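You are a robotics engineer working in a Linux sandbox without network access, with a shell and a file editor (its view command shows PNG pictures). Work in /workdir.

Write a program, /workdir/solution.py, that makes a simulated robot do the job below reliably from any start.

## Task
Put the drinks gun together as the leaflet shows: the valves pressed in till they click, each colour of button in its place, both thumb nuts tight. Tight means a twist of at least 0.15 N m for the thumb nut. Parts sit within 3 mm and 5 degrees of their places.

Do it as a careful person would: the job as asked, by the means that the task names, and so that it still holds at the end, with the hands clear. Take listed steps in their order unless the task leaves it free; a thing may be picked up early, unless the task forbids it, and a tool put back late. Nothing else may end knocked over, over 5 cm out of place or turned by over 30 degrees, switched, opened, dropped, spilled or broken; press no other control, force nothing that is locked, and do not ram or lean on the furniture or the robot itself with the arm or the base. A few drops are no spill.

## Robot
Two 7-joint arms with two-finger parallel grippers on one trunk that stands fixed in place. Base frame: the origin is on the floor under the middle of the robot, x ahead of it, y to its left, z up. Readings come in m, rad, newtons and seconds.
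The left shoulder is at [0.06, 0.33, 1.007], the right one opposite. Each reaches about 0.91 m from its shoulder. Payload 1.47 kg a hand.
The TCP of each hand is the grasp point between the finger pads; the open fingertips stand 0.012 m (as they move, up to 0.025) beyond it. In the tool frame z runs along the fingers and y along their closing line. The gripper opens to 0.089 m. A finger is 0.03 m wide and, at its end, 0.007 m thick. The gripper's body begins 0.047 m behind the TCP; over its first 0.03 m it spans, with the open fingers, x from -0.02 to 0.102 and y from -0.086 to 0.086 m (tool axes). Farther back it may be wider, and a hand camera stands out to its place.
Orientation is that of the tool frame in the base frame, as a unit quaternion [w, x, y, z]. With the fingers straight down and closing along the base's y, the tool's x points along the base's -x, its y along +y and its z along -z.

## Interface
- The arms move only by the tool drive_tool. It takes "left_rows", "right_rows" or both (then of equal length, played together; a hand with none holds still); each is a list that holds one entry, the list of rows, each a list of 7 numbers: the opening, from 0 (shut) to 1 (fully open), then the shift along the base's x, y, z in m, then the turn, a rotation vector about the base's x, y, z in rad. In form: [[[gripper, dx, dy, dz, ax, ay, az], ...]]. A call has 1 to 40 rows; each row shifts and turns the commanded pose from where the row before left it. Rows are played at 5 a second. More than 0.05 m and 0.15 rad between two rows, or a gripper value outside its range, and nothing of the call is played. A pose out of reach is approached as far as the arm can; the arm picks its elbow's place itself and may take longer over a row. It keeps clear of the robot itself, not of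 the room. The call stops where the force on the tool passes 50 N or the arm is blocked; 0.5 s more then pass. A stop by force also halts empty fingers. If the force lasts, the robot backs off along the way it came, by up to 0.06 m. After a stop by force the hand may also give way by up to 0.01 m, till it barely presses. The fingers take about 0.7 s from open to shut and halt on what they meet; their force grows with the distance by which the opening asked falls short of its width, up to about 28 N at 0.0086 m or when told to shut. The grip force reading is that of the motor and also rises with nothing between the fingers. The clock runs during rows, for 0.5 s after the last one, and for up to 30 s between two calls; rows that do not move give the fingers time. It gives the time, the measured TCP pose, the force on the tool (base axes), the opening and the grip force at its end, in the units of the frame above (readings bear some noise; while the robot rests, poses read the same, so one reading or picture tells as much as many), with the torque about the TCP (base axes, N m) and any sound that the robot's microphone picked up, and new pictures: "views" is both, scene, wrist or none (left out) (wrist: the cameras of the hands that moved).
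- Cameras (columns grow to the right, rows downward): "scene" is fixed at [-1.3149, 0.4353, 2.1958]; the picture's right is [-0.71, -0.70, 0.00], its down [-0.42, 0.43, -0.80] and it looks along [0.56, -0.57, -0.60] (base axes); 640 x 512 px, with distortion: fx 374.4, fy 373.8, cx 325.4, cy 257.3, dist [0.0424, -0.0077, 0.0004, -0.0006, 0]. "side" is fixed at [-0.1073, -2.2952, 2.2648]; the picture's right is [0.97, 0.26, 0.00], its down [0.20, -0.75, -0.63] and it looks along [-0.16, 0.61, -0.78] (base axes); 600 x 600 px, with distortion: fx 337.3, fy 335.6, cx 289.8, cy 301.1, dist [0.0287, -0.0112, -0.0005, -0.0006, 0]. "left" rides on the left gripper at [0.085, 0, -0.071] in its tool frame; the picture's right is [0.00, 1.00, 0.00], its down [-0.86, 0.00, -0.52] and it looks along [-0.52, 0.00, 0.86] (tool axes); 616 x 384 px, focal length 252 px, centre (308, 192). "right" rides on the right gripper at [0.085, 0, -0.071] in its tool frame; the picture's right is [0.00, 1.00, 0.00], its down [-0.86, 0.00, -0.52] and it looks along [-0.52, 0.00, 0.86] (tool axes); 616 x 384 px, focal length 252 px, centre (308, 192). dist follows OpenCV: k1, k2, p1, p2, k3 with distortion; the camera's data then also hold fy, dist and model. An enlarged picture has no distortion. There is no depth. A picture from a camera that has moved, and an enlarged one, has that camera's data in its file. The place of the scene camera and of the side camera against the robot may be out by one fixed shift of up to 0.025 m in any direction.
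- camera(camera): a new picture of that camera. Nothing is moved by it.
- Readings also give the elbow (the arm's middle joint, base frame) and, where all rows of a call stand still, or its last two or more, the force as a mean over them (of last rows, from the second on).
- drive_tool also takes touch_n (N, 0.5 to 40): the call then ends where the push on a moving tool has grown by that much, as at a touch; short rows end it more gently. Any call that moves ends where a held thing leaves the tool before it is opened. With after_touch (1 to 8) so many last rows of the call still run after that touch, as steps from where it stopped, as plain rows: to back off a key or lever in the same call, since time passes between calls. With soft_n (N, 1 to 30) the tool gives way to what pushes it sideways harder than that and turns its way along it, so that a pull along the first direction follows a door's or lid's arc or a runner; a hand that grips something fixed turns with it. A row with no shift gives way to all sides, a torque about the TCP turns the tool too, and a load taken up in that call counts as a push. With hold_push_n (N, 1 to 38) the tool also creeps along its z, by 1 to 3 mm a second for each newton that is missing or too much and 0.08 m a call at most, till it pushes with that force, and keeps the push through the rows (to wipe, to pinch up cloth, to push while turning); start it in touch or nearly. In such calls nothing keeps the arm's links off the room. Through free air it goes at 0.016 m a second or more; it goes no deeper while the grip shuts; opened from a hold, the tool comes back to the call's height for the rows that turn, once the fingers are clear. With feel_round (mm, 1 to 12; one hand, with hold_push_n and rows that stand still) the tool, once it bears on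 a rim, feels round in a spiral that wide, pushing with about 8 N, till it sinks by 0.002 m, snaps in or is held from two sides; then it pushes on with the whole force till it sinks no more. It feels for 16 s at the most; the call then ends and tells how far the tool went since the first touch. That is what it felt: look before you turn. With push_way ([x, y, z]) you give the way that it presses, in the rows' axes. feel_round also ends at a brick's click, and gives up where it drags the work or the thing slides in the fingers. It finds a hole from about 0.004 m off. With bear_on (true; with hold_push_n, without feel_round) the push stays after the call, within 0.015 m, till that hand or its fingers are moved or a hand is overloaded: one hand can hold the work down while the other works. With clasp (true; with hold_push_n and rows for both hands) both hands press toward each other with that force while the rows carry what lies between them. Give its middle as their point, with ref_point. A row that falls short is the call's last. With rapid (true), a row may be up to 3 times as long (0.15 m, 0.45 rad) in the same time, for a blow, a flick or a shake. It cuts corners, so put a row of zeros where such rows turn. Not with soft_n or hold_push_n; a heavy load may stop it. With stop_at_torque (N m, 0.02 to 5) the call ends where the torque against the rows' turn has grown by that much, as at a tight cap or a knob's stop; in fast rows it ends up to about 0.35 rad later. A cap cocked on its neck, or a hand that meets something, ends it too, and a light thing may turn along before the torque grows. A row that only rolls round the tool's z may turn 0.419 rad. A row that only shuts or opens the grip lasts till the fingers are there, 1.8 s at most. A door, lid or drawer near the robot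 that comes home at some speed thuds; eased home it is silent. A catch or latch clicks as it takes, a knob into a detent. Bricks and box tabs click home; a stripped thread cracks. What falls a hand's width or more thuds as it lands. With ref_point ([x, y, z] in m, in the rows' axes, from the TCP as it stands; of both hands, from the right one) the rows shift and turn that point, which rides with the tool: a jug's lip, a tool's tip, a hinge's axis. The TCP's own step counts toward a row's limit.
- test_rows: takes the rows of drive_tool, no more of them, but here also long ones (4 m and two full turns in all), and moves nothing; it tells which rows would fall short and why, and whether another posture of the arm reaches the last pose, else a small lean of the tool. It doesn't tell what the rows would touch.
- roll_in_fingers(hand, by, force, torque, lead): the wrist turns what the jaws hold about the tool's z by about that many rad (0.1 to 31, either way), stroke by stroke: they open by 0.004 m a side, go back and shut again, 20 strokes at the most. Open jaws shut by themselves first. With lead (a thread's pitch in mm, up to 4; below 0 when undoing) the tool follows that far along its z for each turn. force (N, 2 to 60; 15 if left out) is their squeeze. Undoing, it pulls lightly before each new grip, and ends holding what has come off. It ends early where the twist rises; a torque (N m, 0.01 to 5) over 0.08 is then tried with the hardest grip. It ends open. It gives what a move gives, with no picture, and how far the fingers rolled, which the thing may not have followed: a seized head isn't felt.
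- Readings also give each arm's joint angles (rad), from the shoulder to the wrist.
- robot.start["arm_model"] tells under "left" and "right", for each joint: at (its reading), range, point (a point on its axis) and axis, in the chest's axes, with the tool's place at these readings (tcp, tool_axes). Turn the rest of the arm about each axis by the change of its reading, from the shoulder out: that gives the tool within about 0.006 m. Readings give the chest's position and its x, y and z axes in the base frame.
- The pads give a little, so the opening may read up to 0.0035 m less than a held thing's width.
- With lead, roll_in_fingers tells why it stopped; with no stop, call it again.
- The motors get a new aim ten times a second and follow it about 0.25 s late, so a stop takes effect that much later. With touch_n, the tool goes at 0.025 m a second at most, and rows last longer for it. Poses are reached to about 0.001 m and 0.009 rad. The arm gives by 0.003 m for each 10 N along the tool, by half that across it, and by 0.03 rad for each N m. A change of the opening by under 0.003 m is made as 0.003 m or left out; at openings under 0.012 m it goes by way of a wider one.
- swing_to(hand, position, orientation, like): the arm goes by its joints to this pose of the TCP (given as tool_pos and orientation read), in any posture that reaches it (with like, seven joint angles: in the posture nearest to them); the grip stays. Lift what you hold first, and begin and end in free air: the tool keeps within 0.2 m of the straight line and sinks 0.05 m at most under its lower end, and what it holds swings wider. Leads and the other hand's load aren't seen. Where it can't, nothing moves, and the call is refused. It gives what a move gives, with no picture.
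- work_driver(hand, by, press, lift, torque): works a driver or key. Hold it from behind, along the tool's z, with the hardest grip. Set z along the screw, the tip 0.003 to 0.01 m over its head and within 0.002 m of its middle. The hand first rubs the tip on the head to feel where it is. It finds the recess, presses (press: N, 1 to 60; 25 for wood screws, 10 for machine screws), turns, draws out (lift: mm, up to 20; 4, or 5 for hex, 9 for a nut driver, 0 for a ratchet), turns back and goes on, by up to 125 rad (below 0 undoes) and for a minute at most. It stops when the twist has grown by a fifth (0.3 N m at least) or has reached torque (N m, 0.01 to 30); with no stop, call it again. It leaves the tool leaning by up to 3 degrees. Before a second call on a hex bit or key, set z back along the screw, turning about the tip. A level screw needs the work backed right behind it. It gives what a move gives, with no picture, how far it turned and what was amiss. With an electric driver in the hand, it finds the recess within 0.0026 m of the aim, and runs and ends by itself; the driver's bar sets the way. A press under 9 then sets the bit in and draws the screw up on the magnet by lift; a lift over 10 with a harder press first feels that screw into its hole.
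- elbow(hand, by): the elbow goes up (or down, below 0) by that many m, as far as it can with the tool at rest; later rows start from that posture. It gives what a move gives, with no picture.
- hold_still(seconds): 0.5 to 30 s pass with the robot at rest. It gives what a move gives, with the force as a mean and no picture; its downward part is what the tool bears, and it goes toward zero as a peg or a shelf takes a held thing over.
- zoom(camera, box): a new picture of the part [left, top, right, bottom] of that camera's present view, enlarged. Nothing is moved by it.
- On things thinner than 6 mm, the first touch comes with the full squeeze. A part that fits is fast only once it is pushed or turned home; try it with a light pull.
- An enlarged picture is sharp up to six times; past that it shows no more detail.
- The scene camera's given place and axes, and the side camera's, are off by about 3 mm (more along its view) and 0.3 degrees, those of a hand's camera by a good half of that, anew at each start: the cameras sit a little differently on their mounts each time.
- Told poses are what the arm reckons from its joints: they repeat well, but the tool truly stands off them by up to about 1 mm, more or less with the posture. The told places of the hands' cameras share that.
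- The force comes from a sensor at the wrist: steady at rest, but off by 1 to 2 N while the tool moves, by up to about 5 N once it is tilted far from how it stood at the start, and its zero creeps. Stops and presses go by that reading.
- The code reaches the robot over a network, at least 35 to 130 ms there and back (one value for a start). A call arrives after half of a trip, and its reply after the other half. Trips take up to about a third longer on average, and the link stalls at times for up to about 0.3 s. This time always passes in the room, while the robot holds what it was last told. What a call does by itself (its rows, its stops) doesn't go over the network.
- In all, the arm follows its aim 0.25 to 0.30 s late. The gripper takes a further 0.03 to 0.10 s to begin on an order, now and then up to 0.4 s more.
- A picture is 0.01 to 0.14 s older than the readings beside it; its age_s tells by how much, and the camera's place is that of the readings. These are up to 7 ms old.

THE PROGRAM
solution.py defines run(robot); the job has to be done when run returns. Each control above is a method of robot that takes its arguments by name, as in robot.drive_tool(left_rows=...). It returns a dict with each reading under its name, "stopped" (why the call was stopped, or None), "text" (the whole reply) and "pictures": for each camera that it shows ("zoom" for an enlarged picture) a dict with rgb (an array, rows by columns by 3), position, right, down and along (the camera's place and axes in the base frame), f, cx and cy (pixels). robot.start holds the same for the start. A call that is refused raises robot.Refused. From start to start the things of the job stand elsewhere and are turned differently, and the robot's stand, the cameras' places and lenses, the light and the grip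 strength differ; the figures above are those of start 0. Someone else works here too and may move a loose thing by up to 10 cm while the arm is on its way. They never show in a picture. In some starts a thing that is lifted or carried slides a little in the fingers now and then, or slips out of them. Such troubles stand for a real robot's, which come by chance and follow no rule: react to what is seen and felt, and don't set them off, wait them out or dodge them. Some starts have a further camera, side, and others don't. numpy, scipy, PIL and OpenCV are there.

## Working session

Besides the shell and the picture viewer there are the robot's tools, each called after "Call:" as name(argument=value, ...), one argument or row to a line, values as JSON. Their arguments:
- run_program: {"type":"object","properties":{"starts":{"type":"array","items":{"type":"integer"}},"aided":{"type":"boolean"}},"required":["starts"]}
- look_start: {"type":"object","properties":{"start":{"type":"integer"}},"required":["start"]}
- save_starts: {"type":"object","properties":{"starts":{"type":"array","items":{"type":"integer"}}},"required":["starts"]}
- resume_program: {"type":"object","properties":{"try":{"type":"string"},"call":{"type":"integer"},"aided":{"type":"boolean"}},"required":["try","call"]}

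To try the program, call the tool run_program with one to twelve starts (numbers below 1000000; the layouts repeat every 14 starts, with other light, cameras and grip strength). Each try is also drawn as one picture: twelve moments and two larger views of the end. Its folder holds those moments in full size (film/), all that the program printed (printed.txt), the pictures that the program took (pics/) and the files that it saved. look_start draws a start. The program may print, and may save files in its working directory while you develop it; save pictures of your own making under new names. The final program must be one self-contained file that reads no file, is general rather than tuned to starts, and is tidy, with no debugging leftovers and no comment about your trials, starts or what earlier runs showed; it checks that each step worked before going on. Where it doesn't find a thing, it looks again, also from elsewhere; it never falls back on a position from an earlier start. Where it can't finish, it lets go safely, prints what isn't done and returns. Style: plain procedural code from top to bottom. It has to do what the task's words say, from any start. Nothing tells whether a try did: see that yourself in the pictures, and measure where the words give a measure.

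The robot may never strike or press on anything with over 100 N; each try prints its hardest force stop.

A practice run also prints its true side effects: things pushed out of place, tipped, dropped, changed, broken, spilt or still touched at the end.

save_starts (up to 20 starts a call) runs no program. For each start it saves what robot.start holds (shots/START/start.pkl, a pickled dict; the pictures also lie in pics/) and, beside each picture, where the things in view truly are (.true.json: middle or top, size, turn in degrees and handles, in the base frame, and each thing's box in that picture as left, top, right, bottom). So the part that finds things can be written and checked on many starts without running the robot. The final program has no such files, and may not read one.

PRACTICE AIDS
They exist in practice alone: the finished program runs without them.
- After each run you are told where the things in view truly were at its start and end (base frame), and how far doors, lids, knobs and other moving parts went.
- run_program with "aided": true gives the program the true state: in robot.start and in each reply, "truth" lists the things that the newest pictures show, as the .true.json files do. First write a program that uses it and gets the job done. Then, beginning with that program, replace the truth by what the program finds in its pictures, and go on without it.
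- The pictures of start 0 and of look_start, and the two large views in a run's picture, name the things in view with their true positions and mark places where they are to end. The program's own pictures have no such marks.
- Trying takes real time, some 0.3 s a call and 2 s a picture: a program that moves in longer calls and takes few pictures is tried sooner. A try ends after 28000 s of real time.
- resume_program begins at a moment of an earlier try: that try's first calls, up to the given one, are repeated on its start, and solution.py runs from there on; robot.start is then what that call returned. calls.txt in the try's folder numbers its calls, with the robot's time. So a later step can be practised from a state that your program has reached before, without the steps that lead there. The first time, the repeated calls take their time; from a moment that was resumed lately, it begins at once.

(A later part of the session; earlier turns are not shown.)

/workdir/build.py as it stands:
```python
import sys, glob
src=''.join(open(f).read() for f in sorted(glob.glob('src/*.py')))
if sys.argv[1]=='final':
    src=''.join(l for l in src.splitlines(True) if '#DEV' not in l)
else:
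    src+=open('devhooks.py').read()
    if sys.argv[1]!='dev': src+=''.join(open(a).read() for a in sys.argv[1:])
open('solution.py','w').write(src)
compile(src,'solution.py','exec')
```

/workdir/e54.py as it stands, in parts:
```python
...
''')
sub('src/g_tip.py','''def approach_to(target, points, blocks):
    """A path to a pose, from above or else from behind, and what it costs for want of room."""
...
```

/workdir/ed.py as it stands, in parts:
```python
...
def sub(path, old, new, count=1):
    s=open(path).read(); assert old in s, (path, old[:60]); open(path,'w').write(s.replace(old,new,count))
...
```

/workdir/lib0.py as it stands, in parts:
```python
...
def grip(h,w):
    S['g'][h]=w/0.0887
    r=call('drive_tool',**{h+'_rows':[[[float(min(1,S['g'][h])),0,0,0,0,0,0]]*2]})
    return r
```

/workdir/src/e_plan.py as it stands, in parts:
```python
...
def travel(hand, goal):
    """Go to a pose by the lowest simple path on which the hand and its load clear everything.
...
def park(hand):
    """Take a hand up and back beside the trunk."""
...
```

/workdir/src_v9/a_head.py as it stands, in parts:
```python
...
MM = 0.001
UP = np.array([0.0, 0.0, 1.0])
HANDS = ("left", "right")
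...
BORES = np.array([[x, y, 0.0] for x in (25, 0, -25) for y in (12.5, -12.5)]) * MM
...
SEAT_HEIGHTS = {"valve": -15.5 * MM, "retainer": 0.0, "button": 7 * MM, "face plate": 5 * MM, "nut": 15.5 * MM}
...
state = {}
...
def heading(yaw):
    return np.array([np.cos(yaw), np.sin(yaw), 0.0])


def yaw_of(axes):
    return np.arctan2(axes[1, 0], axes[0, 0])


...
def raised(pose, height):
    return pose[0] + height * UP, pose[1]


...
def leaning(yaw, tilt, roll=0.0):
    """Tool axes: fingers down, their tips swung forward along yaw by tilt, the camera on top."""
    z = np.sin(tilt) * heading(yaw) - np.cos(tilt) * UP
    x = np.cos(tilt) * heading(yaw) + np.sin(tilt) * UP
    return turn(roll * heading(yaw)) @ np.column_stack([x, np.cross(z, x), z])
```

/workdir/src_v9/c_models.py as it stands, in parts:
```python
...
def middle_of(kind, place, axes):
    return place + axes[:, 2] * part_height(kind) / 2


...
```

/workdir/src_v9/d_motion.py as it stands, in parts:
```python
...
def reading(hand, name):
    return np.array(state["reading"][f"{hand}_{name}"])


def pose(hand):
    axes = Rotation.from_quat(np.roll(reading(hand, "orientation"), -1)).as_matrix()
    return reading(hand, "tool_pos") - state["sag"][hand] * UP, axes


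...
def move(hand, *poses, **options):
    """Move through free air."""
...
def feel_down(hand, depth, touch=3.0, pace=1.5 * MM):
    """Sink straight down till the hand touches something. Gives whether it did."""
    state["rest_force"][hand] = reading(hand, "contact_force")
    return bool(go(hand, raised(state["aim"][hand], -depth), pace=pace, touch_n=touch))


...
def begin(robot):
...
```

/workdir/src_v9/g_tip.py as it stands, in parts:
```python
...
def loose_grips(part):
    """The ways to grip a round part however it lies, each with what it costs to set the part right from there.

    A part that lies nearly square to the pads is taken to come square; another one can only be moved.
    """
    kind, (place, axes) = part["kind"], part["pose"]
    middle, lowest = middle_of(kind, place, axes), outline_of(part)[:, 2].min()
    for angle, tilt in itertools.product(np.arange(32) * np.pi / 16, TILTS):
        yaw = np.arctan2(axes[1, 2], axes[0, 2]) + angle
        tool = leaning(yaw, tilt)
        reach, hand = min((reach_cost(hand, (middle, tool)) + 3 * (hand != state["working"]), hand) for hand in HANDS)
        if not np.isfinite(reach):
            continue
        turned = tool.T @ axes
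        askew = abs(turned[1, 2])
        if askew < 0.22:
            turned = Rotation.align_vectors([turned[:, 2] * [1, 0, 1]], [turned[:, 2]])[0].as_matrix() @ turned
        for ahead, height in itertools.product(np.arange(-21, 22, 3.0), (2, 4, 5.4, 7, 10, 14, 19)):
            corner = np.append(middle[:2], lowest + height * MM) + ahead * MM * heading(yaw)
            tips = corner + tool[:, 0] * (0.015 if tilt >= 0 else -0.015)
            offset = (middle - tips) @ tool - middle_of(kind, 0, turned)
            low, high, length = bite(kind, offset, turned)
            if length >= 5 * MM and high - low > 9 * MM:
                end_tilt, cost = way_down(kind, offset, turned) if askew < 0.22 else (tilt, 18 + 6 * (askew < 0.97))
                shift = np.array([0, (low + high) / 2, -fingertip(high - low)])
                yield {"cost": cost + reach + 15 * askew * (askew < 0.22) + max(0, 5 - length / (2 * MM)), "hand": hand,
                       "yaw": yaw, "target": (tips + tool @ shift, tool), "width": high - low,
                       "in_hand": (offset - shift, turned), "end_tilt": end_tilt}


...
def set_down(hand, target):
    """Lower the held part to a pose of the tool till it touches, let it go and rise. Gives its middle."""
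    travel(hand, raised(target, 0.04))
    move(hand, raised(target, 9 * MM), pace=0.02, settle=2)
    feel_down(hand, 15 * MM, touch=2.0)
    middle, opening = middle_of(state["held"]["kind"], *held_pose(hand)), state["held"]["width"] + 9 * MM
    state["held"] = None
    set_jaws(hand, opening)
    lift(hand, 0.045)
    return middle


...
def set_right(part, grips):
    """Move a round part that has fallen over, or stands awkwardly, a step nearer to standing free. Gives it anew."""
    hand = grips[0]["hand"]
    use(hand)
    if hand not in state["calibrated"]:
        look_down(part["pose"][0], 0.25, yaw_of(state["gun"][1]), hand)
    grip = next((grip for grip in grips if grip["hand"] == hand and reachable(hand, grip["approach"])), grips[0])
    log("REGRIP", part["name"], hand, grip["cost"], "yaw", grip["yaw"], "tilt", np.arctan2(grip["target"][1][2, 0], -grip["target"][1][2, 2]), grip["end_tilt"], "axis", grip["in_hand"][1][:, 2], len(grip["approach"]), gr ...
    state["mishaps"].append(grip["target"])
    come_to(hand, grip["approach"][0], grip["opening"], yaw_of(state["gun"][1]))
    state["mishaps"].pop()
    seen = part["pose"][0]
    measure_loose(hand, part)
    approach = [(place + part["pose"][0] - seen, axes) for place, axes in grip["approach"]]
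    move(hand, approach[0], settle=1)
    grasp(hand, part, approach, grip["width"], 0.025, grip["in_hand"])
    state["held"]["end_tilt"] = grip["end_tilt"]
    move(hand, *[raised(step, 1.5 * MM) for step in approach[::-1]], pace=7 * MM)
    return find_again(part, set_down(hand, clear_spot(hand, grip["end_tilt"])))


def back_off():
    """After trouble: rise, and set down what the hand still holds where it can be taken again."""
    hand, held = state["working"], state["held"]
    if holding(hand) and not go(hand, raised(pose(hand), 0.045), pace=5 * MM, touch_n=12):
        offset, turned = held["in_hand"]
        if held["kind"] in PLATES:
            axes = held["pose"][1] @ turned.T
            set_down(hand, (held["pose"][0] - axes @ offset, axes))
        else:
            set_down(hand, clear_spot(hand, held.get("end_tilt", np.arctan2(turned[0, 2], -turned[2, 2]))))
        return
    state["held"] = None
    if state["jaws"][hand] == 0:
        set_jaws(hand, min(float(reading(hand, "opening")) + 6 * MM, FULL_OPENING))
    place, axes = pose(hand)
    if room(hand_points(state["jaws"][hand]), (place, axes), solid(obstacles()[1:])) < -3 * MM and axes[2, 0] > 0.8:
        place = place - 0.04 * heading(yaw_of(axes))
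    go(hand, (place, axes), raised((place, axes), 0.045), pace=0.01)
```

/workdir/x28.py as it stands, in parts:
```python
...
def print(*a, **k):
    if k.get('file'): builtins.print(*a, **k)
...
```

```bash
cd /workdir && python3 - <<'EOF'
from ed import *
sub('src/g_tip.py', '''    travel(hand, raised(target, 0.04))
    move(hand, raised(target, 9 * MM), pace=0.02, settle=2)
    feel_down(hand, 15 * MM, touch=2.0)
''', '''    state["mishaps"].append(target)
    travel(hand, raised(target, 0.04))
    move(hand, raised(target, 9 * MM), pace=0.02, settle=2)
    state["mishaps"].pop()
    feel_down(hand, 15 * MM, touch=2.0)
''')
sub('src/g_tip.py', '''    state["held"]["end_tilt"] = grip["end_tilt"]
''', '''    state["held"]["tilt"] = grip["tilt"]
''')
sub('src/g_tip.py', '''held.get("end_tilt", np.arctan2''', '''held.get("tilt", np.arctan2''')
sub('src/g_tip.py', '''"in_hand": (offset - shift, turned), "end_tilt": end_tilt}''', '''"in_hand": (offset - shift, turned), "tilt": tilt, "end_tilt": end_tilt}''')
EOF
grep -n "mishaps" src/*.py; cat src/f_search.py | sed -n 1,170p
```

```text
src/d_motion.py:175:                 zeroed={}, first_views={}, wanted=[], mishaps=[], wariness=1, sag=dict.fromkeys(HANDS, 0.0))
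src/e_plan.py:137:                 for place, axes in state["mishaps"])
src/g_handle.py:93:    state["mishaps"].append(approach[-1])
src/g_handle.py:98:    state["mishaps"].pop()
src/g_tip.py:209:    state["mishaps"].append(target)
src/g_tip.py:212:    state["mishaps"].pop()
src/g_tip.py:236:    state["mishaps"].append(start)
src/g_tip.py:267:    state["mishaps"].append(grip["target"])
src/g_tip.py:269:    state["mishaps"].pop()


# ---------------------------------------------------------------- looking round

def look_down(point, height, yaw, hand=None):
    """Bring a camera with open fingers over a point, so that it looks straight down. Gives the hand."""
    options = []
    blocks = None if state["gun"] is None else np.vstack([obstacles(), surroundings()])
    for candidate, back, swivel, higher in itertools.product([hand] if hand else HANDS, (0.05, 0.09, 0.14),
                                                             (0, 0.4, -0.4), (0, 0.04, 0.08)):
        axes = leaning(yaw + swivel, 0.54 + (back - 0.05) / height)
        target = point - back * heading(yaw + swivel) + (height + higher) * UP - axes @ CAMERA_PLACE, axes
        cost = 30 * back + 5 * abs(swivel) + 15 * higher + 3 * (candidate != state["working"])
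        cost += reach_cost(candidate, target)
        if np.isfinite(cost) and (blocks is None or room(hand_points(FULL_OPENING), target, blocks) > 0.015):
            options.append((cost, candidate, target))
    for _, hand, target in sorted(options, key=lambda option: option[0])[:16:3]:
        use(hand)
        state["jaws"][hand] = FULL_OPENING
        try:
            travel(hand, target)
        except Trouble:
            continue
        if hand not in state["calibrated"]:
            calibrate_camera(hand)
        return hand
    raise Trouble("a place to look at is out of reach")


def gun_at(place, yaw):
    """Take a near look at a hole pattern. Gives the gun's pose if that is what it is."""
    yaw = wrap(yaw - np.arctan2(place[1], place[0]), np.pi) + np.arctan2(place[1], place[0])
    hand = look_down(place, 0.22, yaw)
    pic = look(hand, place, 0.22)
    model = in_view(pic, moved(work_model(), place, about_z(yaw)))
    shift, rotation, support = fit_edges([(pic, model)], place, [slide(axis, 9 * MM) for axis in np.eye(3)]
                                         + [spin(UP, 0.05)], step=1.2 * MM)
    place, axes = place + shift, rotation @ about_z(yaw)
    ends = [np.median(colours_at(pic, disc(place + way * 0.085 * axes[:, 0], 0.01))) for way in (-1, 1)]
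    log("gun_at", place / MM, np.degrees(yaw_of(axes)), support, np.array(ends))  #DEV
    if support < 0.55 or min(ends) > 0.8:
        return None
    return place, axes @ about_z(np.pi * np.argmin(ends))


def find_gun():
    """Search the space before the robot for the gun's six bores, first where the hands point."""
    middle = pose("left")[0] + pose("right")[0]
    ahead = np.arctan2(middle[1], middle[0])
    for hand in HANDS:
        park(hand)
    for swivel, distance in itertools.product((0, 0.5, -0.5, 1.0, -1.0), (0.68, 0.5)):
        point = distance * heading(ahead + swivel) + (USUAL_TABLE_HEIGHT + GUN_HEIGHT) * UP
        pic = look(look_down(point, 0.27, ahead + swivel))
        patterns = hole_patterns(pic, point[2], 7.8 * MM)
        log("patterns", [(round(s, 2), np.round(p, 3)) for s, p, _ in patterns])  #DEV
        for _, place, yaw in [pattern for pattern in patterns if pattern[0] > 0.4][:2]:
            state["gun"] = gun_at(place, yaw)
            if state["gun"] is not None:
                return
    raise Trouble("the gun was not found")


def feel_handle(hand):
    """Touch the gun's handle with the shut fingertips. Gives how much higher it is felt than it was thought."""
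    target = corner_pose(on_gun(HANDLE_TOP), yaw_of(state["gun"][1]), 0.66, 0.0)
    state["jaws"][hand] = 0.0
    travel(hand, raised(target, 0.06))
    move(hand, raised(target, 9 * MM), settle=1)
    touched = feel_down(hand, 18 * MM)
    error = pose(hand)[0][2] - target[0][2] - 0.4 * MM
    state["zeroed"][hand] = reading(hand, "joint angles")[0]
    log("gun height", hand, state["gun"][0][2] / MM, error / MM, state["sag"][hand] / MM)  #DEV
    lift(hand, 0.05, pace=0.025)
    if not touched or error > 7 * MM:
        raise Trouble("the gun's handle is not where it was seen")
    return error


def swung_round(hand):
    """Whether an arm is due to be zeroed: the heights that it reads shift a little when its shoulder swings round."""
    return hand not in state["zeroed"] or abs(wrap(reading(hand, "joint angles")[0] - state["zeroed"][hand])) > 1.3


def inspect_gun(hand, yaw):
    """Measure the gun's place anew, for it has some play in its stand. Gives the picture."""
    place, axes = state["gun"]
    look_down(place + 0.025 * heading(yaw), 0.19, yaw, hand)
    if swung_round(hand):
        with contextlib.suppress(Trouble):
            error = feel_handle(hand)
            state["sag"][hand], state["aim"][hand] = state["sag"][hand] + error, raised(state["aim"][hand], -error)
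        look_down(place + 0.025 * heading(yaw), 0.19, yaw, hand)
        state["zeroed"][hand] = reading(hand, "joint angles")[0]
    pic = look(hand, place, 0.15)
    freedoms = level_slides(4 * MM) + [spin(UP, 0.02)] * all(kind == "valve" for kind, _ in state["built"])
    shift, rotation, support = fit_edges([(pic, in_view(pic, moved(work_model(), place, axes)))], place, freedoms)
    log("gun", shift / MM, yaw_of(rotation), support, (place + shift) / MM)  #DEV
    if support > 0.4:
        state["gun"], state["seen_from"] = (place + shift, rotation @ axes), (hand, yaw)
    return pic


def come_to(hand, goal, opening, yaw):
    """Travel with the empty hand, and once more by way of the gun if the arm turns out due to be zeroed."""
    state["jaws"][hand] = opening
    travel(hand, goal)
    if swung_round(hand):
        with contextlib.suppress(Trouble):
            inspect_gun(hand, yaw)
        state["jaws"][hand] = opening
        travel(hand, goal)


def look_over(views):
    """Pictures of the table from some viewpoints, each with the first one that was taken from there."""
    pairs = []
    for view in views:
        x, y, height, aim, span = view
        first = state["first_views"].get(view, {})
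        try:
            hand = look_down(on_gun([x, y, -GUN_HEIGHT]), height, yaw_of(state["gun"][1]), first.get("hand"))
        except Trouble:
            continue
        pic = look(hand, on_gun([x, aim, -GUN_HEIGHT]), span)
        pairs.append((pic, state["first_views"].setdefault(view, pic)))
    return pairs


def known_parts():
    """The kind and pose of each part that is known to be loose or built in."""
    return ([(part["kind"], *part["pose"]) for part in state["loose"]]
            + [(kind, on_gun(seat), state["gun"][1]) for kind, seat in state["built"]])


def missing(name):
    return state["wanted"].count(name) > sum(part["name"] == name for part in state["loose"])


def in_rack(point):
    return "rack" in state["fixtures"] and gaps(point[None], np.array(state["fixtures"]["rack"])).min() < 0


def note_laid_out(part):
    """Add a part of the kit as it is laid out to the loose ones, with the rest that it lies on."""
    kind, (place, axes), fixtures = part["kind"], part["pose"], state["fixtures"]
    state["fixtures"] = {}
    taken = gaps(place[None], solid(obstacles()[1:])).min() < 4 * MM
    state["fixtures"] = fixtures
    if taken or not missing(part["name"]) or (in_rack(place) and kind != "valve"):
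        return
    if kind in PLATES:
        place[2] = table_height() + REST_HEIGHT
        fixtures[kind] = [block(place + axes @ [x, 0, 0], yaw_of(axes), half, table_height() + top)
                          for x, *half, top in REST_BLOCKS]
    elif "rack" in fixtures and not in_rack(place):
        place[2] = table_height()
    state["loose"].append(part)


def survey_kit():
    """Find the parts as they are laid out on both sides of the gun."""
    pics = [pic for pic, _ in look_over(USUAL_VIEWS) if pic["eye"][2] > table_height() + 0.28]
    racks = [rack for pic in pics for rack in racks_in(pic)]
    if racks:
        state["fixtures"]["rack"] = [max(racks, key=lambda rack: rack[3] * rack[4])]
    found = [part for pic in pics for part in plates_in(pic) + round_parts_in(pic)]
    for part in sorted(found, key=lambda part: (part["kind"] not in PLATES, -part["support"])):
        note_laid_out(part)
    log("loose", *[f"{p['name'][:6]}{np.round(p['pose'][0] / MM)}{p['support']:.2f}" for p in state["loose"]])  #DEV
```

```bash
cd /workdir && awk 'length>120 && !/#DEV/' src/*.py; python3 build.py dev
```

```text
(no output)
```

Call:
run_program(
  starts=[135,129,94,95],
)

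```text
start 135: the program ran to its end; ended at 741 s after 521 calls; force stops 0; side effects: none; picture: runs/071_start135/film.png
truly, at the start (base frame, m): red button middle [0.649, -0.138, 0.738], turned -91.0 degrees; yellow button middle [0.547, -0.164, 0.738], turned -112.0 degrees; green button middle [0.534, -0.077, 0.738], turned -86.0 degrees; orange button middle [0.615, -0.19, 0.738], turned -101.0 degrees; white button middle [0.623, -0.059, 0.738], turned -113.0 degrees; blue button middle [0.583, -0.086, 0.738], turned -94.0 degrees; retainer plate middle [0.766, 0.135, 0.744], turned -101.0 degrees; face plate middle [0.754, -0.097, 0.747], turned -85.0 degrees; valve cartridge middle [0.614, 0.207, 0.749], turned -115.0 degrees; valve cartridge middle [0.597, 0.169, 0.749], turned -115.0 degrees; valve cartridge middle [0.579, 0.131, 0.749], turned -115.0 degrees; valve cartridge middle [0.652, 0.19, 0.749], turned -115.0 degrees; valve cartridge middle [0.635, 0.151, 0.749], turned -115.0 degrees; valve cartridge middle [0.617, 0.113, 0.749], turned -115.0 degrees; thumb nut middle [0.758, 0.212, 0.741], turned -121.0 degrees; thumb nut middle [0.686, -0.189, 0.741], turned -81.0 degrees
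truly, at the end (base frame, m): red button middle [0.78, 0.027, 0.819], turned -84.0 degrees; yellow button middle [0.78, 0.002, 0.819], turned -100.0 degrees; green button middle [0.755, 0.028, 0.819], turned -88.0 degrees; orange button middle [0.754, 0.003, 0.819], turned -104.0 degrees; white button middle [0.73, 0.028, 0.819], turned -99.0 degrees; blue button middle [0.729, 0.003, 0.819], turned -95.0 degrees; retainer plate middle [0.755, 0.015, 0.806], turned -91.0 degrees; face plate middle [0.755, 0.015, 0.814], turned -91.0 degrees; valve cartridge middle [0.755, 0.027, 0.803], turned -115.0 degrees; valve cartridge middle [0.78, 0.002, 0.803], turned -130.0 degrees; valve cartridge middle [0.78, 0.027, 0.803], turned -115.0 degrees; valve cartridge middle [0.73, 0.002, 0.803], turned -146.0 degrees; valve cartridge middle [0.73, 0.027, 0.803], turned -116.0 degrees; valve cartridge middle [0.755, 0.002, 0.803], turned -129.0 degrees; thumb nut middle [0.806, 0.014, 0.83], turned -152.0 degrees; thumb nut middle [0.704, 0.015, 0.83], turned -85.0 degrees
The drinks gun is put together.

start 129: the program ran to its end; ended at 905 s after 615 calls; force stops 0; side effects: none; picture: runs/071_start129/film.png
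truly, at the start (base frame, m): red button middle [0.583, -0.043, 0.738], turned -66.0 degrees; yellow button middle [0.51, -0.148, 0.738], turned -100.0 degrees; green button middle [0.653, -0.144, 0.738], turned -87.0 degrees; orange button middle [0.55, -0.12, 0.738], turned -106.0 degrees; white button middle [0.673, -0.041, 0.738], turned -73.0 degrees; blue button middle [0.601, -0.137, 0.738], turned -106.0 degrees; retainer plate middle [0.783, 0.126, 0.744], turned -82.0 degrees; face plate middle [0.772, -0.093, 0.747], turned -98.0 degrees; valve cartridge middle [0.626, 0.238, 0.749], turned -88.0 degrees; valve cartridge middle [0.628, 0.196, 0.749], turned -88.0 degrees; valve cartridge middle [0.629, 0.154, 0.749], turned -88.0 degrees; valve cartridge middle [0.668, 0.239, 0.749], turned -88.0 degrees; valve cartridge middle [0.67, 0.198, 0.749], turned -88.0 degrees; valve cartridge middle [0.671, 0.156, 0.749], turned -88.0 degrees; thumb nut middle [0.77, 0.232, 0.741], turned -78.0 degrees; thumb nut middle [0.7, -0.177, 0.741], turned -79.0 degrees
truly, at the end (base frame, m): red button middle [0.78, 0.027, 0.819], turned -86.0 degrees; yellow button middle [0.779, 0.002, 0.819], turned -97.0 degrees; green button middle [0.755, 0.027, 0.819], turned -87.0 degrees; orange button middle [0.754, 0.002, 0.819], turned -97.0 degrees; white button middle [0.73, 0.028, 0.819], turned -88.0 degrees; blue button middle [0.729, 0.003, 0.819], turned -94.0 degrees; retainer plate middle [0.754, 0.015, 0.806], turned -91.0 degrees; face plate middle [0.754, 0.015, 0.814], turned -91.0 degrees; valve cartridge middle [0.755, 0.002, 0.803], turned 155.0 degrees; valve cartridge middle [0.78, 0.002, 0.803], turned -103.0 degrees; valve cartridge middle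 [0.78, 0.027, 0.803], turned -87.0 degrees; valve cartridge middle [0.73, 0.027, 0.803], turned -119.0 degrees; valve cartridge middle [0.73, 0.002, 0.803], turned -118.0 degrees; valve cartridge middle [0.755, 0.027, 0.803], turned -89.0 degrees; thumb nut middle [0.806, 0.014, 0.83], turned -139.0 degrees; thumb nut middle [0.704, 0.015, 0.83], turned -80.0 degrees
valve: the part slipped out of the fingers
The drinks gun is put together.

start 94: the program ran to its end; ended at 746 s after 526 calls; force stops 0; side effects: none; picture: runs/071_start94/film.png
truly, at the start (base frame, m): red button middle [0.636, -0.136, 0.738], turned -111.0 degrees; yellow button middle [0.51, -0.053, 0.738], turned -83.0 degrees; green button middle [0.602, -0.043, 0.738], turned -57.0 degrees; orange button middle [0.529, -0.159, 0.738], turned -63.0 degrees; white button middle [0.644, -0.076, 0.738], turned -103.0 degrees; blue button middle [0.677, -0.201, 0.738], turned -90.0 degrees; retainer plate middle [0.774, 0.114, 0.744], turned -92.0 degrees; face plate middle [0.759, -0.087, 0.747], turned -101.0 degrees; valve cartridge middle [0.614, 0.179, 0.749], turned -82.0 degrees; valve cartridge middle [0.62, 0.137, 0.749], turned -82.0 degrees; valve cartridge middle [0.626, 0.095, 0.749], turned -82.0 degrees; valve cartridge middle [0.656, 0.184, 0.749], turned -82.0 degrees; valve cartridge middle [0.662, 0.143, 0.749], turned -82.0 degrees; valve cartridge middle [0.668, 0.101, 0.749], turned -82.0 degrees; thumb nut middle [0.767, 0.243, 0.741], turned -88.0 degrees; thumb nut middle [0.723, -0.191, 0.741], turned -85.0 degrees
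truly, at the end (base frame, m): red button middle [0.78, 0.028, 0.819], turned -86.0 degrees; yellow button middle [0.779, 0.003, 0.819], turned -99.0 degrees; green button middle [0.755, 0.028, 0.819], turned -97.0 degrees; orange button middle [0.754, 0.003, 0.819], turned -101.0 degrees; white button middle [0.729, 0.028, 0.819], turned -81.0 degrees; blue button middle [0.729, 0.003, 0.819], turned -98.0 degrees; retainer plate middle [0.754, 0.015, 0.806], turned -91.0 degrees; face plate middle [0.754, 0.015, 0.814], turned -91.0 degrees; valve cartridge middle [0.755, 0.003, 0.803], turned -96.0 degrees; valve cartridge middle [0.78, 0.002, 0.803], turned -94.0 degrees; valve cartridge middle [0.78, 0.027, 0.803], turned -52.0 degrees; valve cartridge middle [0.73, 0.003, 0.803], turned -96.0 degrees; valve cartridge middle [0.73, 0.028, 0.803], turned -83.0 degrees; valve cartridge middle [0.755, 0.027, 0.803], turned -67.0 degrees; thumb nut middle [0.806, 0.015, 0.83], turned -179.0 degrees; thumb nut middle [0.704, 0.015, 0.83], turned -89.0 degrees
The drinks gun is put together.

start 95: the program ran to its end; ended at 702 s after 495 calls; force stops 1, the hardest at 50 N; side effects: none; picture: runs/071_start95/film.png
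truly, at the start (base frame, m): red button middle [0.552, -0.097, 0.738], turned -79.0 degrees; yellow button middle [0.526, -0.17, 0.738], turned -94.0 degrees; green button middle [0.518, 0.027, 0.738], turned -111.0 degrees; orange button middle [0.631, -0.196, 0.738], turned -66.0 degrees; white button middle [0.628, -0.053, 0.738], turned -95.0 degrees; blue button middle [0.586, -0.146, 0.738], turned -118.0 degrees; retainer plate middle [0.782, 0.118, 0.744], turned -77.0 degrees; face plate middle [0.756, -0.102, 0.747], turned -74.0 degrees; valve cartridge middle [0.577, 0.22, 0.749], turned -115.0 degrees; valve cartridge middle [0.559, 0.182, 0.749], turned -115.0 degrees; valve cartridge middle [0.541, 0.144, 0.749], turned -115.0 degrees; valve cartridge middle [0.615, 0.202, 0.749], turned -115.0 degrees; valve cartridge middle [0.597, 0.164, 0.749], turned -115.0 degrees; valve cartridge middle [0.579, 0.126, 0.749], turned -115.0 degrees; thumb nut middle [0.677, 0.113, 0.741], turned -98.0 degrees; thumb nut middle [0.725, -0.193, 0.741], turned -99.0 degrees
truly, at the end (base frame, m): red button middle [0.78, 0.027, 0.819], turned -92.0 degrees; yellow button middle [0.78, 0.002, 0.819], turned -94.0 degrees; green button middle [0.755, 0.027, 0.819], turned -91.0 degrees; orange button middle [0.755, 0.002, 0.819], turned -101.0 degrees; white button middle [0.73, 0.027, 0.819], turned -92.0 degrees; blue button middle [0.73, 0.003, 0.819], turned -96.0 degrees; retainer plate middle [0.755, 0.015, 0.806], turned -91.0 degrees; face plate middle [0.754, 0.014, 0.814], turned -91.0 degrees; valve cartridge middle [0.755, 0.027, 0.803], turned -116.0 degrees; valve cartridge middle [0.78, 0.002, 0.803], turned -129.0 degrees; valve cartridge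 middle [0.78, 0.027, 0.803], turned -115.0 degrees; valve cartridge middle [0.73, 0.002, 0.803], turned -146.0 degrees; valve cartridge middle [0.73, 0.027, 0.803], turned -117.0 degrees; valve cartridge middle [0.755, 0.002, 0.803], turned -129.0 degrees; thumb nut middle [0.806, 0.014, 0.83], turned -116.0 degrees; thumb nut middle [0.704, 0.015, 0.83], turned -87.0 degrees
The drinks gun is put together.
```

```bash
cd /workdir; grep -n -i "50 N\|passed\|unwind\|any posture\|TROUBLE\|REGRIP" runs/071_*/log.txt | cut -c1-400; n=$(grep -n -i "passed\|over 50\|50 N" runs/071_start95/log.txt | head -1 | cut -d: -f1); sed -n "$((n-12)),$((n+5))p" runs/071_start95/log.txt | sed -E 's/ M \[[^]]*\]//; s/ j \[[^]]*\]//' | cut -c1-260
```

```text
runs/071_start129/log.txt:160:[134] TROUBLE valve the part slipped out of the fingers
runs/071_start129/log.txt:198:[167] REGRIP valve left 7.702 yaw 5.947 tilt 1.2 -0.35 axis [-0.41  0.   -0.91] 2 0.01 0.023
runs/071_start95/log.txt:142:[119]   drive l 4  t 153.7 [753.2  29.6 847.7] F [-1.77, 3.13, 36.69] M [0.0, -0.04, 0.04] w 0.0 22.0 j [ 0.01  0.88  0.52  1.44 -1.11  0.42  0.9 ] heard: snap | stopped in row 4 (left hand): the force on the tool passed its limit at 50 N (the readings are from after the stop); the commanded pose is now the measured one
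[109] left 17 5.499
[110]   drive l 4  t 142.0 [751.2  29.7 841.1] F [0.31, -0.21, 0.21] w 10.1 27.8 
[110] in 5.499 [-0.07  0.1   5.5 ]
[111]   drive l 1  t 143.1 [751.1  29.7 841.1] F [0.17, -0.2, -0.25] w 13.7 0.2 
[112]   drive l 3  t 144.3 [751.3  29.8 860.7] F [-0.1, -0.2, -0.5] w 13.7 0.1 
[113]   drive l 3  t 145.5 [753.1  29.  863.8] F [0.06, -0.19, -0.24] w 0.0 22.4 
[114]   drive l 2  t 146.5 [753.3  29.5 857.4] F [0.1, -0.2, -0.2] w 0.0 23.1 
[115]   drive l 11 {'touch_n': 3.0} t 148.2 [753.6  29.9 853.8] F [0.2, -0.3, 0.6] w 0.0 22.2 stopped in row 6 (left hand): touch
[115] top True [0.82 0.46 5.77]
[116]   drive l 4  t 149.6 [753.2  29.4 853.4] F [0.99, 0.18, 12.78] w 0.0 21.4 
[117]   drive l 4  t 151.1 [753.6  29.6 852.9] F [0.68, -0.51, 18.96] w 0.0 22.1 
[118]   drive l 4  t 152.5 [753.9  29.7 851.5] F [1.03, -0.68, 26.19] w 0.0 22.0 
[119]   drive l 4  t 153.7 [753.2  29.6 847.7] F [-1.77, 3.13, 36.69] w 0.0 22.0 heard: snap | stopped in row 4 (left hand): the force on the tool passed its limit at 50 N (the readings are from after the stop); the commanded pose is now the measured one
[120]   drive l 4  t 155.1 [753.3  29.6 847.6] F [-0.65, -0.11, 2.69] w 0.0 22.4 
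[120] pressed True -0.429
[121]   drive l 3  t 156.3 [752.8  30.2 877.3] F [0.1, 0.1, -0.6] w 0.0 22.9 
[122]   test ['every row is in reach', "{'every row is in reach': ''}"]
[123]   drive l 4  t 157.9 [696.6  33.1 888.9] F [-0.29, -0.26, -0.12] w 88.9 0.1 
```

```bash
cd /workdir && cat > x31.py <<'EOF'


def run(robot):
    robot.start['pictures'] = {h: robot.camera(camera=h)['pictures'][h] for h in HANDS}
    begin(robot)
    hand = 'left'
    state['wanted'] = ['valve'] * 3
    state['built'] = [('valve', b + SEAT_HEIGHTS['valve'] * UP) for b in BORES[:3]]
    state['gun'] = (np.array([0.755, 0.015, 0.8035]), np.eye(3)); state['working'] = hand
    state['jaws'][hand] = 0.0
    place, axes = pose(hand)
    axis = -heading(yaw_of(axes))
    part_axes = np.column_stack([UP, np.cross(axis, UP), axis])
    centre = np.array([0.519, 0.216, 0.831]) - np.array([0.5353, 0.2112, 0.8568])
    middle = centre @ leaning(-0.26, -0.324)
    turned = axes.T @ part_axes
    state['held'] = dict(kind='valve', name='valve', pose=None, in_hand=(middle - middle_of('valve', 0, turned), turned), width=0.0105)
    print('now', place, reading(hand, 'joint angles'))
    print(set_down(hand, (np.array([0.5373, 0.2112, 0.7715]), leaning(-0.25, -0.35))))
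    park(hand)
    _LOG.flush()
    print(_re.sub(r' F \[[^]]*\] M \[[^]]*\]', '', open('log.txt').read()))
EOF
python3 build.py x31.py
```

```text
(no output)
```

Call:
resume_program(
  try="060_start135",
  call=189,
)

```text
start 135: the program ran to its end; ended at 283 s after 16 calls; force stops 0; side effects: none; picture: runs/072_start135/film.png
truly, at the start (base frame, m): red button middle [0.649, -0.138, 0.738], turned -91.0 degrees; yellow button middle [0.547, -0.164, 0.738], turned -112.0 degrees; green button middle [0.534, -0.077, 0.738], turned -86.0 degrees; orange button middle [0.615, -0.19, 0.738], turned -101.0 degrees; white button middle [0.623, -0.059, 0.738], turned -113.0 degrees; blue button middle [0.583, -0.086, 0.738], turned -94.0 degrees; retainer plate middle [0.766, 0.135, 0.744], turned -101.0 degrees; face plate middle [0.754, -0.097, 0.747], turned -85.0 degrees; valve cartridge middle [0.614, 0.207, 0.749], turned -115.0 degrees; valve cartridge middle [0.597, 0.169, 0.749], turned -115.0 degrees; valve cartridge middle [0.579, 0.131, 0.749], turned -115.0 degrees; valve cartridge middle [0.652, 0.19, 0.749], turned -115.0 degrees; valve cartridge middle [0.635, 0.151, 0.749], turned -115.0 degrees; valve cartridge middle [0.617, 0.113, 0.749], turned -115.0 degrees; thumb nut middle [0.758, 0.212, 0.741], turned -121.0 degrees; thumb nut middle [0.686, -0.189, 0.741], turned -81.0 degrees
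truly, at the end (base frame, m): red button middle [0.649, -0.138, 0.738], turned -91.0 degrees; yellow button middle [0.547, -0.164, 0.738], turned -112.0 degrees; green button middle [0.534, -0.077, 0.738], turned -86.0 degrees; orange button middle [0.615, -0.19, 0.738], turned -101.0 degrees; white button middle [0.623, -0.059, 0.738], turned -113.0 degrees; blue button middle [0.583, -0.086, 0.738], turned -94.0 degrees; retainer plate middle [0.766, 0.135, 0.744], turned -101.0 degrees; face plate middle [0.754, -0.097, 0.747], turned -85.0 degrees; valve cartridge middle [0.754, 0.028, 0.803], turned -115.0 degrees; valve cartridge middle [0.779, 0.003, 0.803], turned -129.0 degrees; valve cartridge middle [0.78, 0.028, 0.803], turned -114.0 degrees; valve cartridge middle [0.652, 0.19, 0.749], turned -115.0 degrees; valve cartridge middle [0.635, 0.151, 0.749], turned -115.0 degrees; valve cartridge middle [0.521, 0.216, 0.745], turned 61.0 degrees; thumb nut middle [0.758, 0.212, 0.741], turned -121.0 degrees; thumb nut middle [0.686, -0.189, 0.741], turned -81.0 degrees
now [0.52 0.09 0.8 ] [-2.71 -1.06  2.64  1.94 -1.22 -1.54  0.34]
[0.52 0.22 0.75]
[1]   test ['every row is in reach', "{'every row is in reach': ''}"]
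[2]   drive l 18  t 255.6 [537.8 209.8 812.4] w 10.1 27.4 j [-2.73 -1.31  2.45  0.64 -2.53 -1.66  2.89] 
[3]   drive l 5  t 256.7 [536.4 209.2 849.4] w 10.1 27.8 j [-2.85 -1.2   2.98  0.62 -3.   -1.66  3.07] left hand out of reach, approached as far as the arm can: row 2 (row 2: joint 6, 7 at its end (1 is at the shoulder); short by 0.019 m and 0.0 rad)
[3]   unwind
[4]   swing l 0  t 264.1 [ 641.1  182.3 1107. ] w 9.5 27.7 j [ 1.79 -0.95 -1.36  2.27 -2.73  0.68  1.88] 
[5]   elbow l 0 {'by': 0.3} t 266.0 [ 641.5  181.8 1106.6] w 9.5 27.9 j [ 1.2  -0.16 -0.93  2.19 -3.05  0.46  2.93] left hand out of reach, approached as far as the arm can: row 1
[6]   swing l 0  t 270.9 [537.6 210.6 953.6] w 9.5 28.0 j [ 0.25  0.38  0.    1.55 -0.    1.56 -0.01] 
[7]   drive l 7  t 272.9 [536.4 211.9 811.4] w 9.5 28.3 j [ 0.24  0.53  0.    1.75  0.    1.22 -0.  ] 
[8]   drive l 4  t 274.3 [536.7 211.7 780.9] w 9.5 27.8 j [ 0.24  0.58  0.01  1.76 -0.    1.15 -0.  ] 
[9]   drive l 11 {'touch_n': 2.0} t 276.8 [537.4 211.1 770.9] w 9.5 27.7 j [ 0.24  0.61  0.01  1.76 -0.    1.13 -0.  ] stopped in row 9 (left hand): touch
[10]   drive l 1  t 277.8 [537.4 211.1 770.9] w 19.6 0.1 j [ 0.24  0.61  0.01  1.76 -0.    1.13 -0.  ] 
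[11]   drive l 5  t 279.4 [536.8 211.6 815.7] w 19.6 0.1 j [ 0.24  0.53  0.01  1.74 -0.    1.22 -0.  ] 
[12]   drive l 4  t 280.8 [536.6 211.6 956.6] w 88.9 0.0 j [ 0.23  0.37  0.01  1.55 -0.    1.56  0.  ] 
[13]   swing l 0  t 283.2 [ 360.   380.  1036.9] w 88.9 0.0 j [-0.3  -1.06  0.05  2.79  0.21  0.94 -0.35]
```

```bash
cd /workdir && python3 build.py final && cp solution.py final_v5.py && rm -rf src_v10 && cp -r src src_v10 && diff final_v4.py final_v5.py; grep -n "log(\|DEV\|open(\|checkpoint\|snapshot\|trace(\|keep(" solution.py; python3 -m pyflakes solution.py 2>&1 | head; awk 'length>120' solution.py
```

```text
931a932,945
> def swing_to(hand, target, **posture):
>     orientation = np.roll(Rotation.from_matrix(target[1]).as_quat(), 1)
>     call("swing_to", hand=hand, position=target[0].tolist(), orientation=orientation.tolist(), **posture)
>     state["aim"][hand] = pose(hand)
> 
> 
> def unwind(hand):
>     """Bring a wrist that has turned over right again: point the hand the way that it is bent, and raise the elbow."""
>     yaw = bearing(hand, pose(hand)[0])
>     ahead, tilt = (0.6, 1.5) if reading(hand, "joint angles")[5] < 0 else (0.45, 0.3)
>     swing_to(hand, (state["shoulder"][hand] + ahead * heading(yaw) + 0.1 * UP, leaning(yaw, tilt)))
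>     call("elbow", hand=hand, by=0.3)
> 
> 
936d949
<     position, orientation = target[0].tolist(), np.roll(Rotation.from_matrix(target[1]).as_quat(), 1).tolist()
938c951
<         call("swing_to", hand=hand, position=position, orientation=orientation, like=like.tolist())
---
>         swing_to(hand, target, like=like.tolist())
940,941c953,957
<         call("swing_to", hand=hand, position=position, orientation=orientation)
<     state["aim"][hand] = pose(hand)
---
>         try:
>             unwind(hand)
>             swing_to(hand, target, like=like.tolist())
>         except Trouble:
>             swing_to(hand, target)
1608c1624
<                        "in_hand": (offset - shift, turned), "end_tilt": end_tilt}
---
>                        "in_hand": (offset - shift, turned), "tilt": tilt, "end_tilt": end_tilt}
1747a1764
>     state["mishaps"].append(target)
1749a1767
>     state["mishaps"].pop()
1810c1828
<     state["held"]["end_tilt"] = grip["end_tilt"]
---
>     state["held"]["tilt"] = grip["tilt"]
1824c1842
<             set_down(hand, clear_spot(hand, held.get("end_tilt", np.arctan2(turned[0, 2], -turned[2, 2]))))
---
>             set_down(hand, clear_spot(hand, held.get("tilt", np.arctan2(turned[0, 2], -turned[2, 2]))))
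459:    now, old = (np.log(cv2.GaussianBlur(greyed(each), (0, 0), 1.0) + 0.15) for each in (pic, before))
python3.13: No module named pyflakes
```

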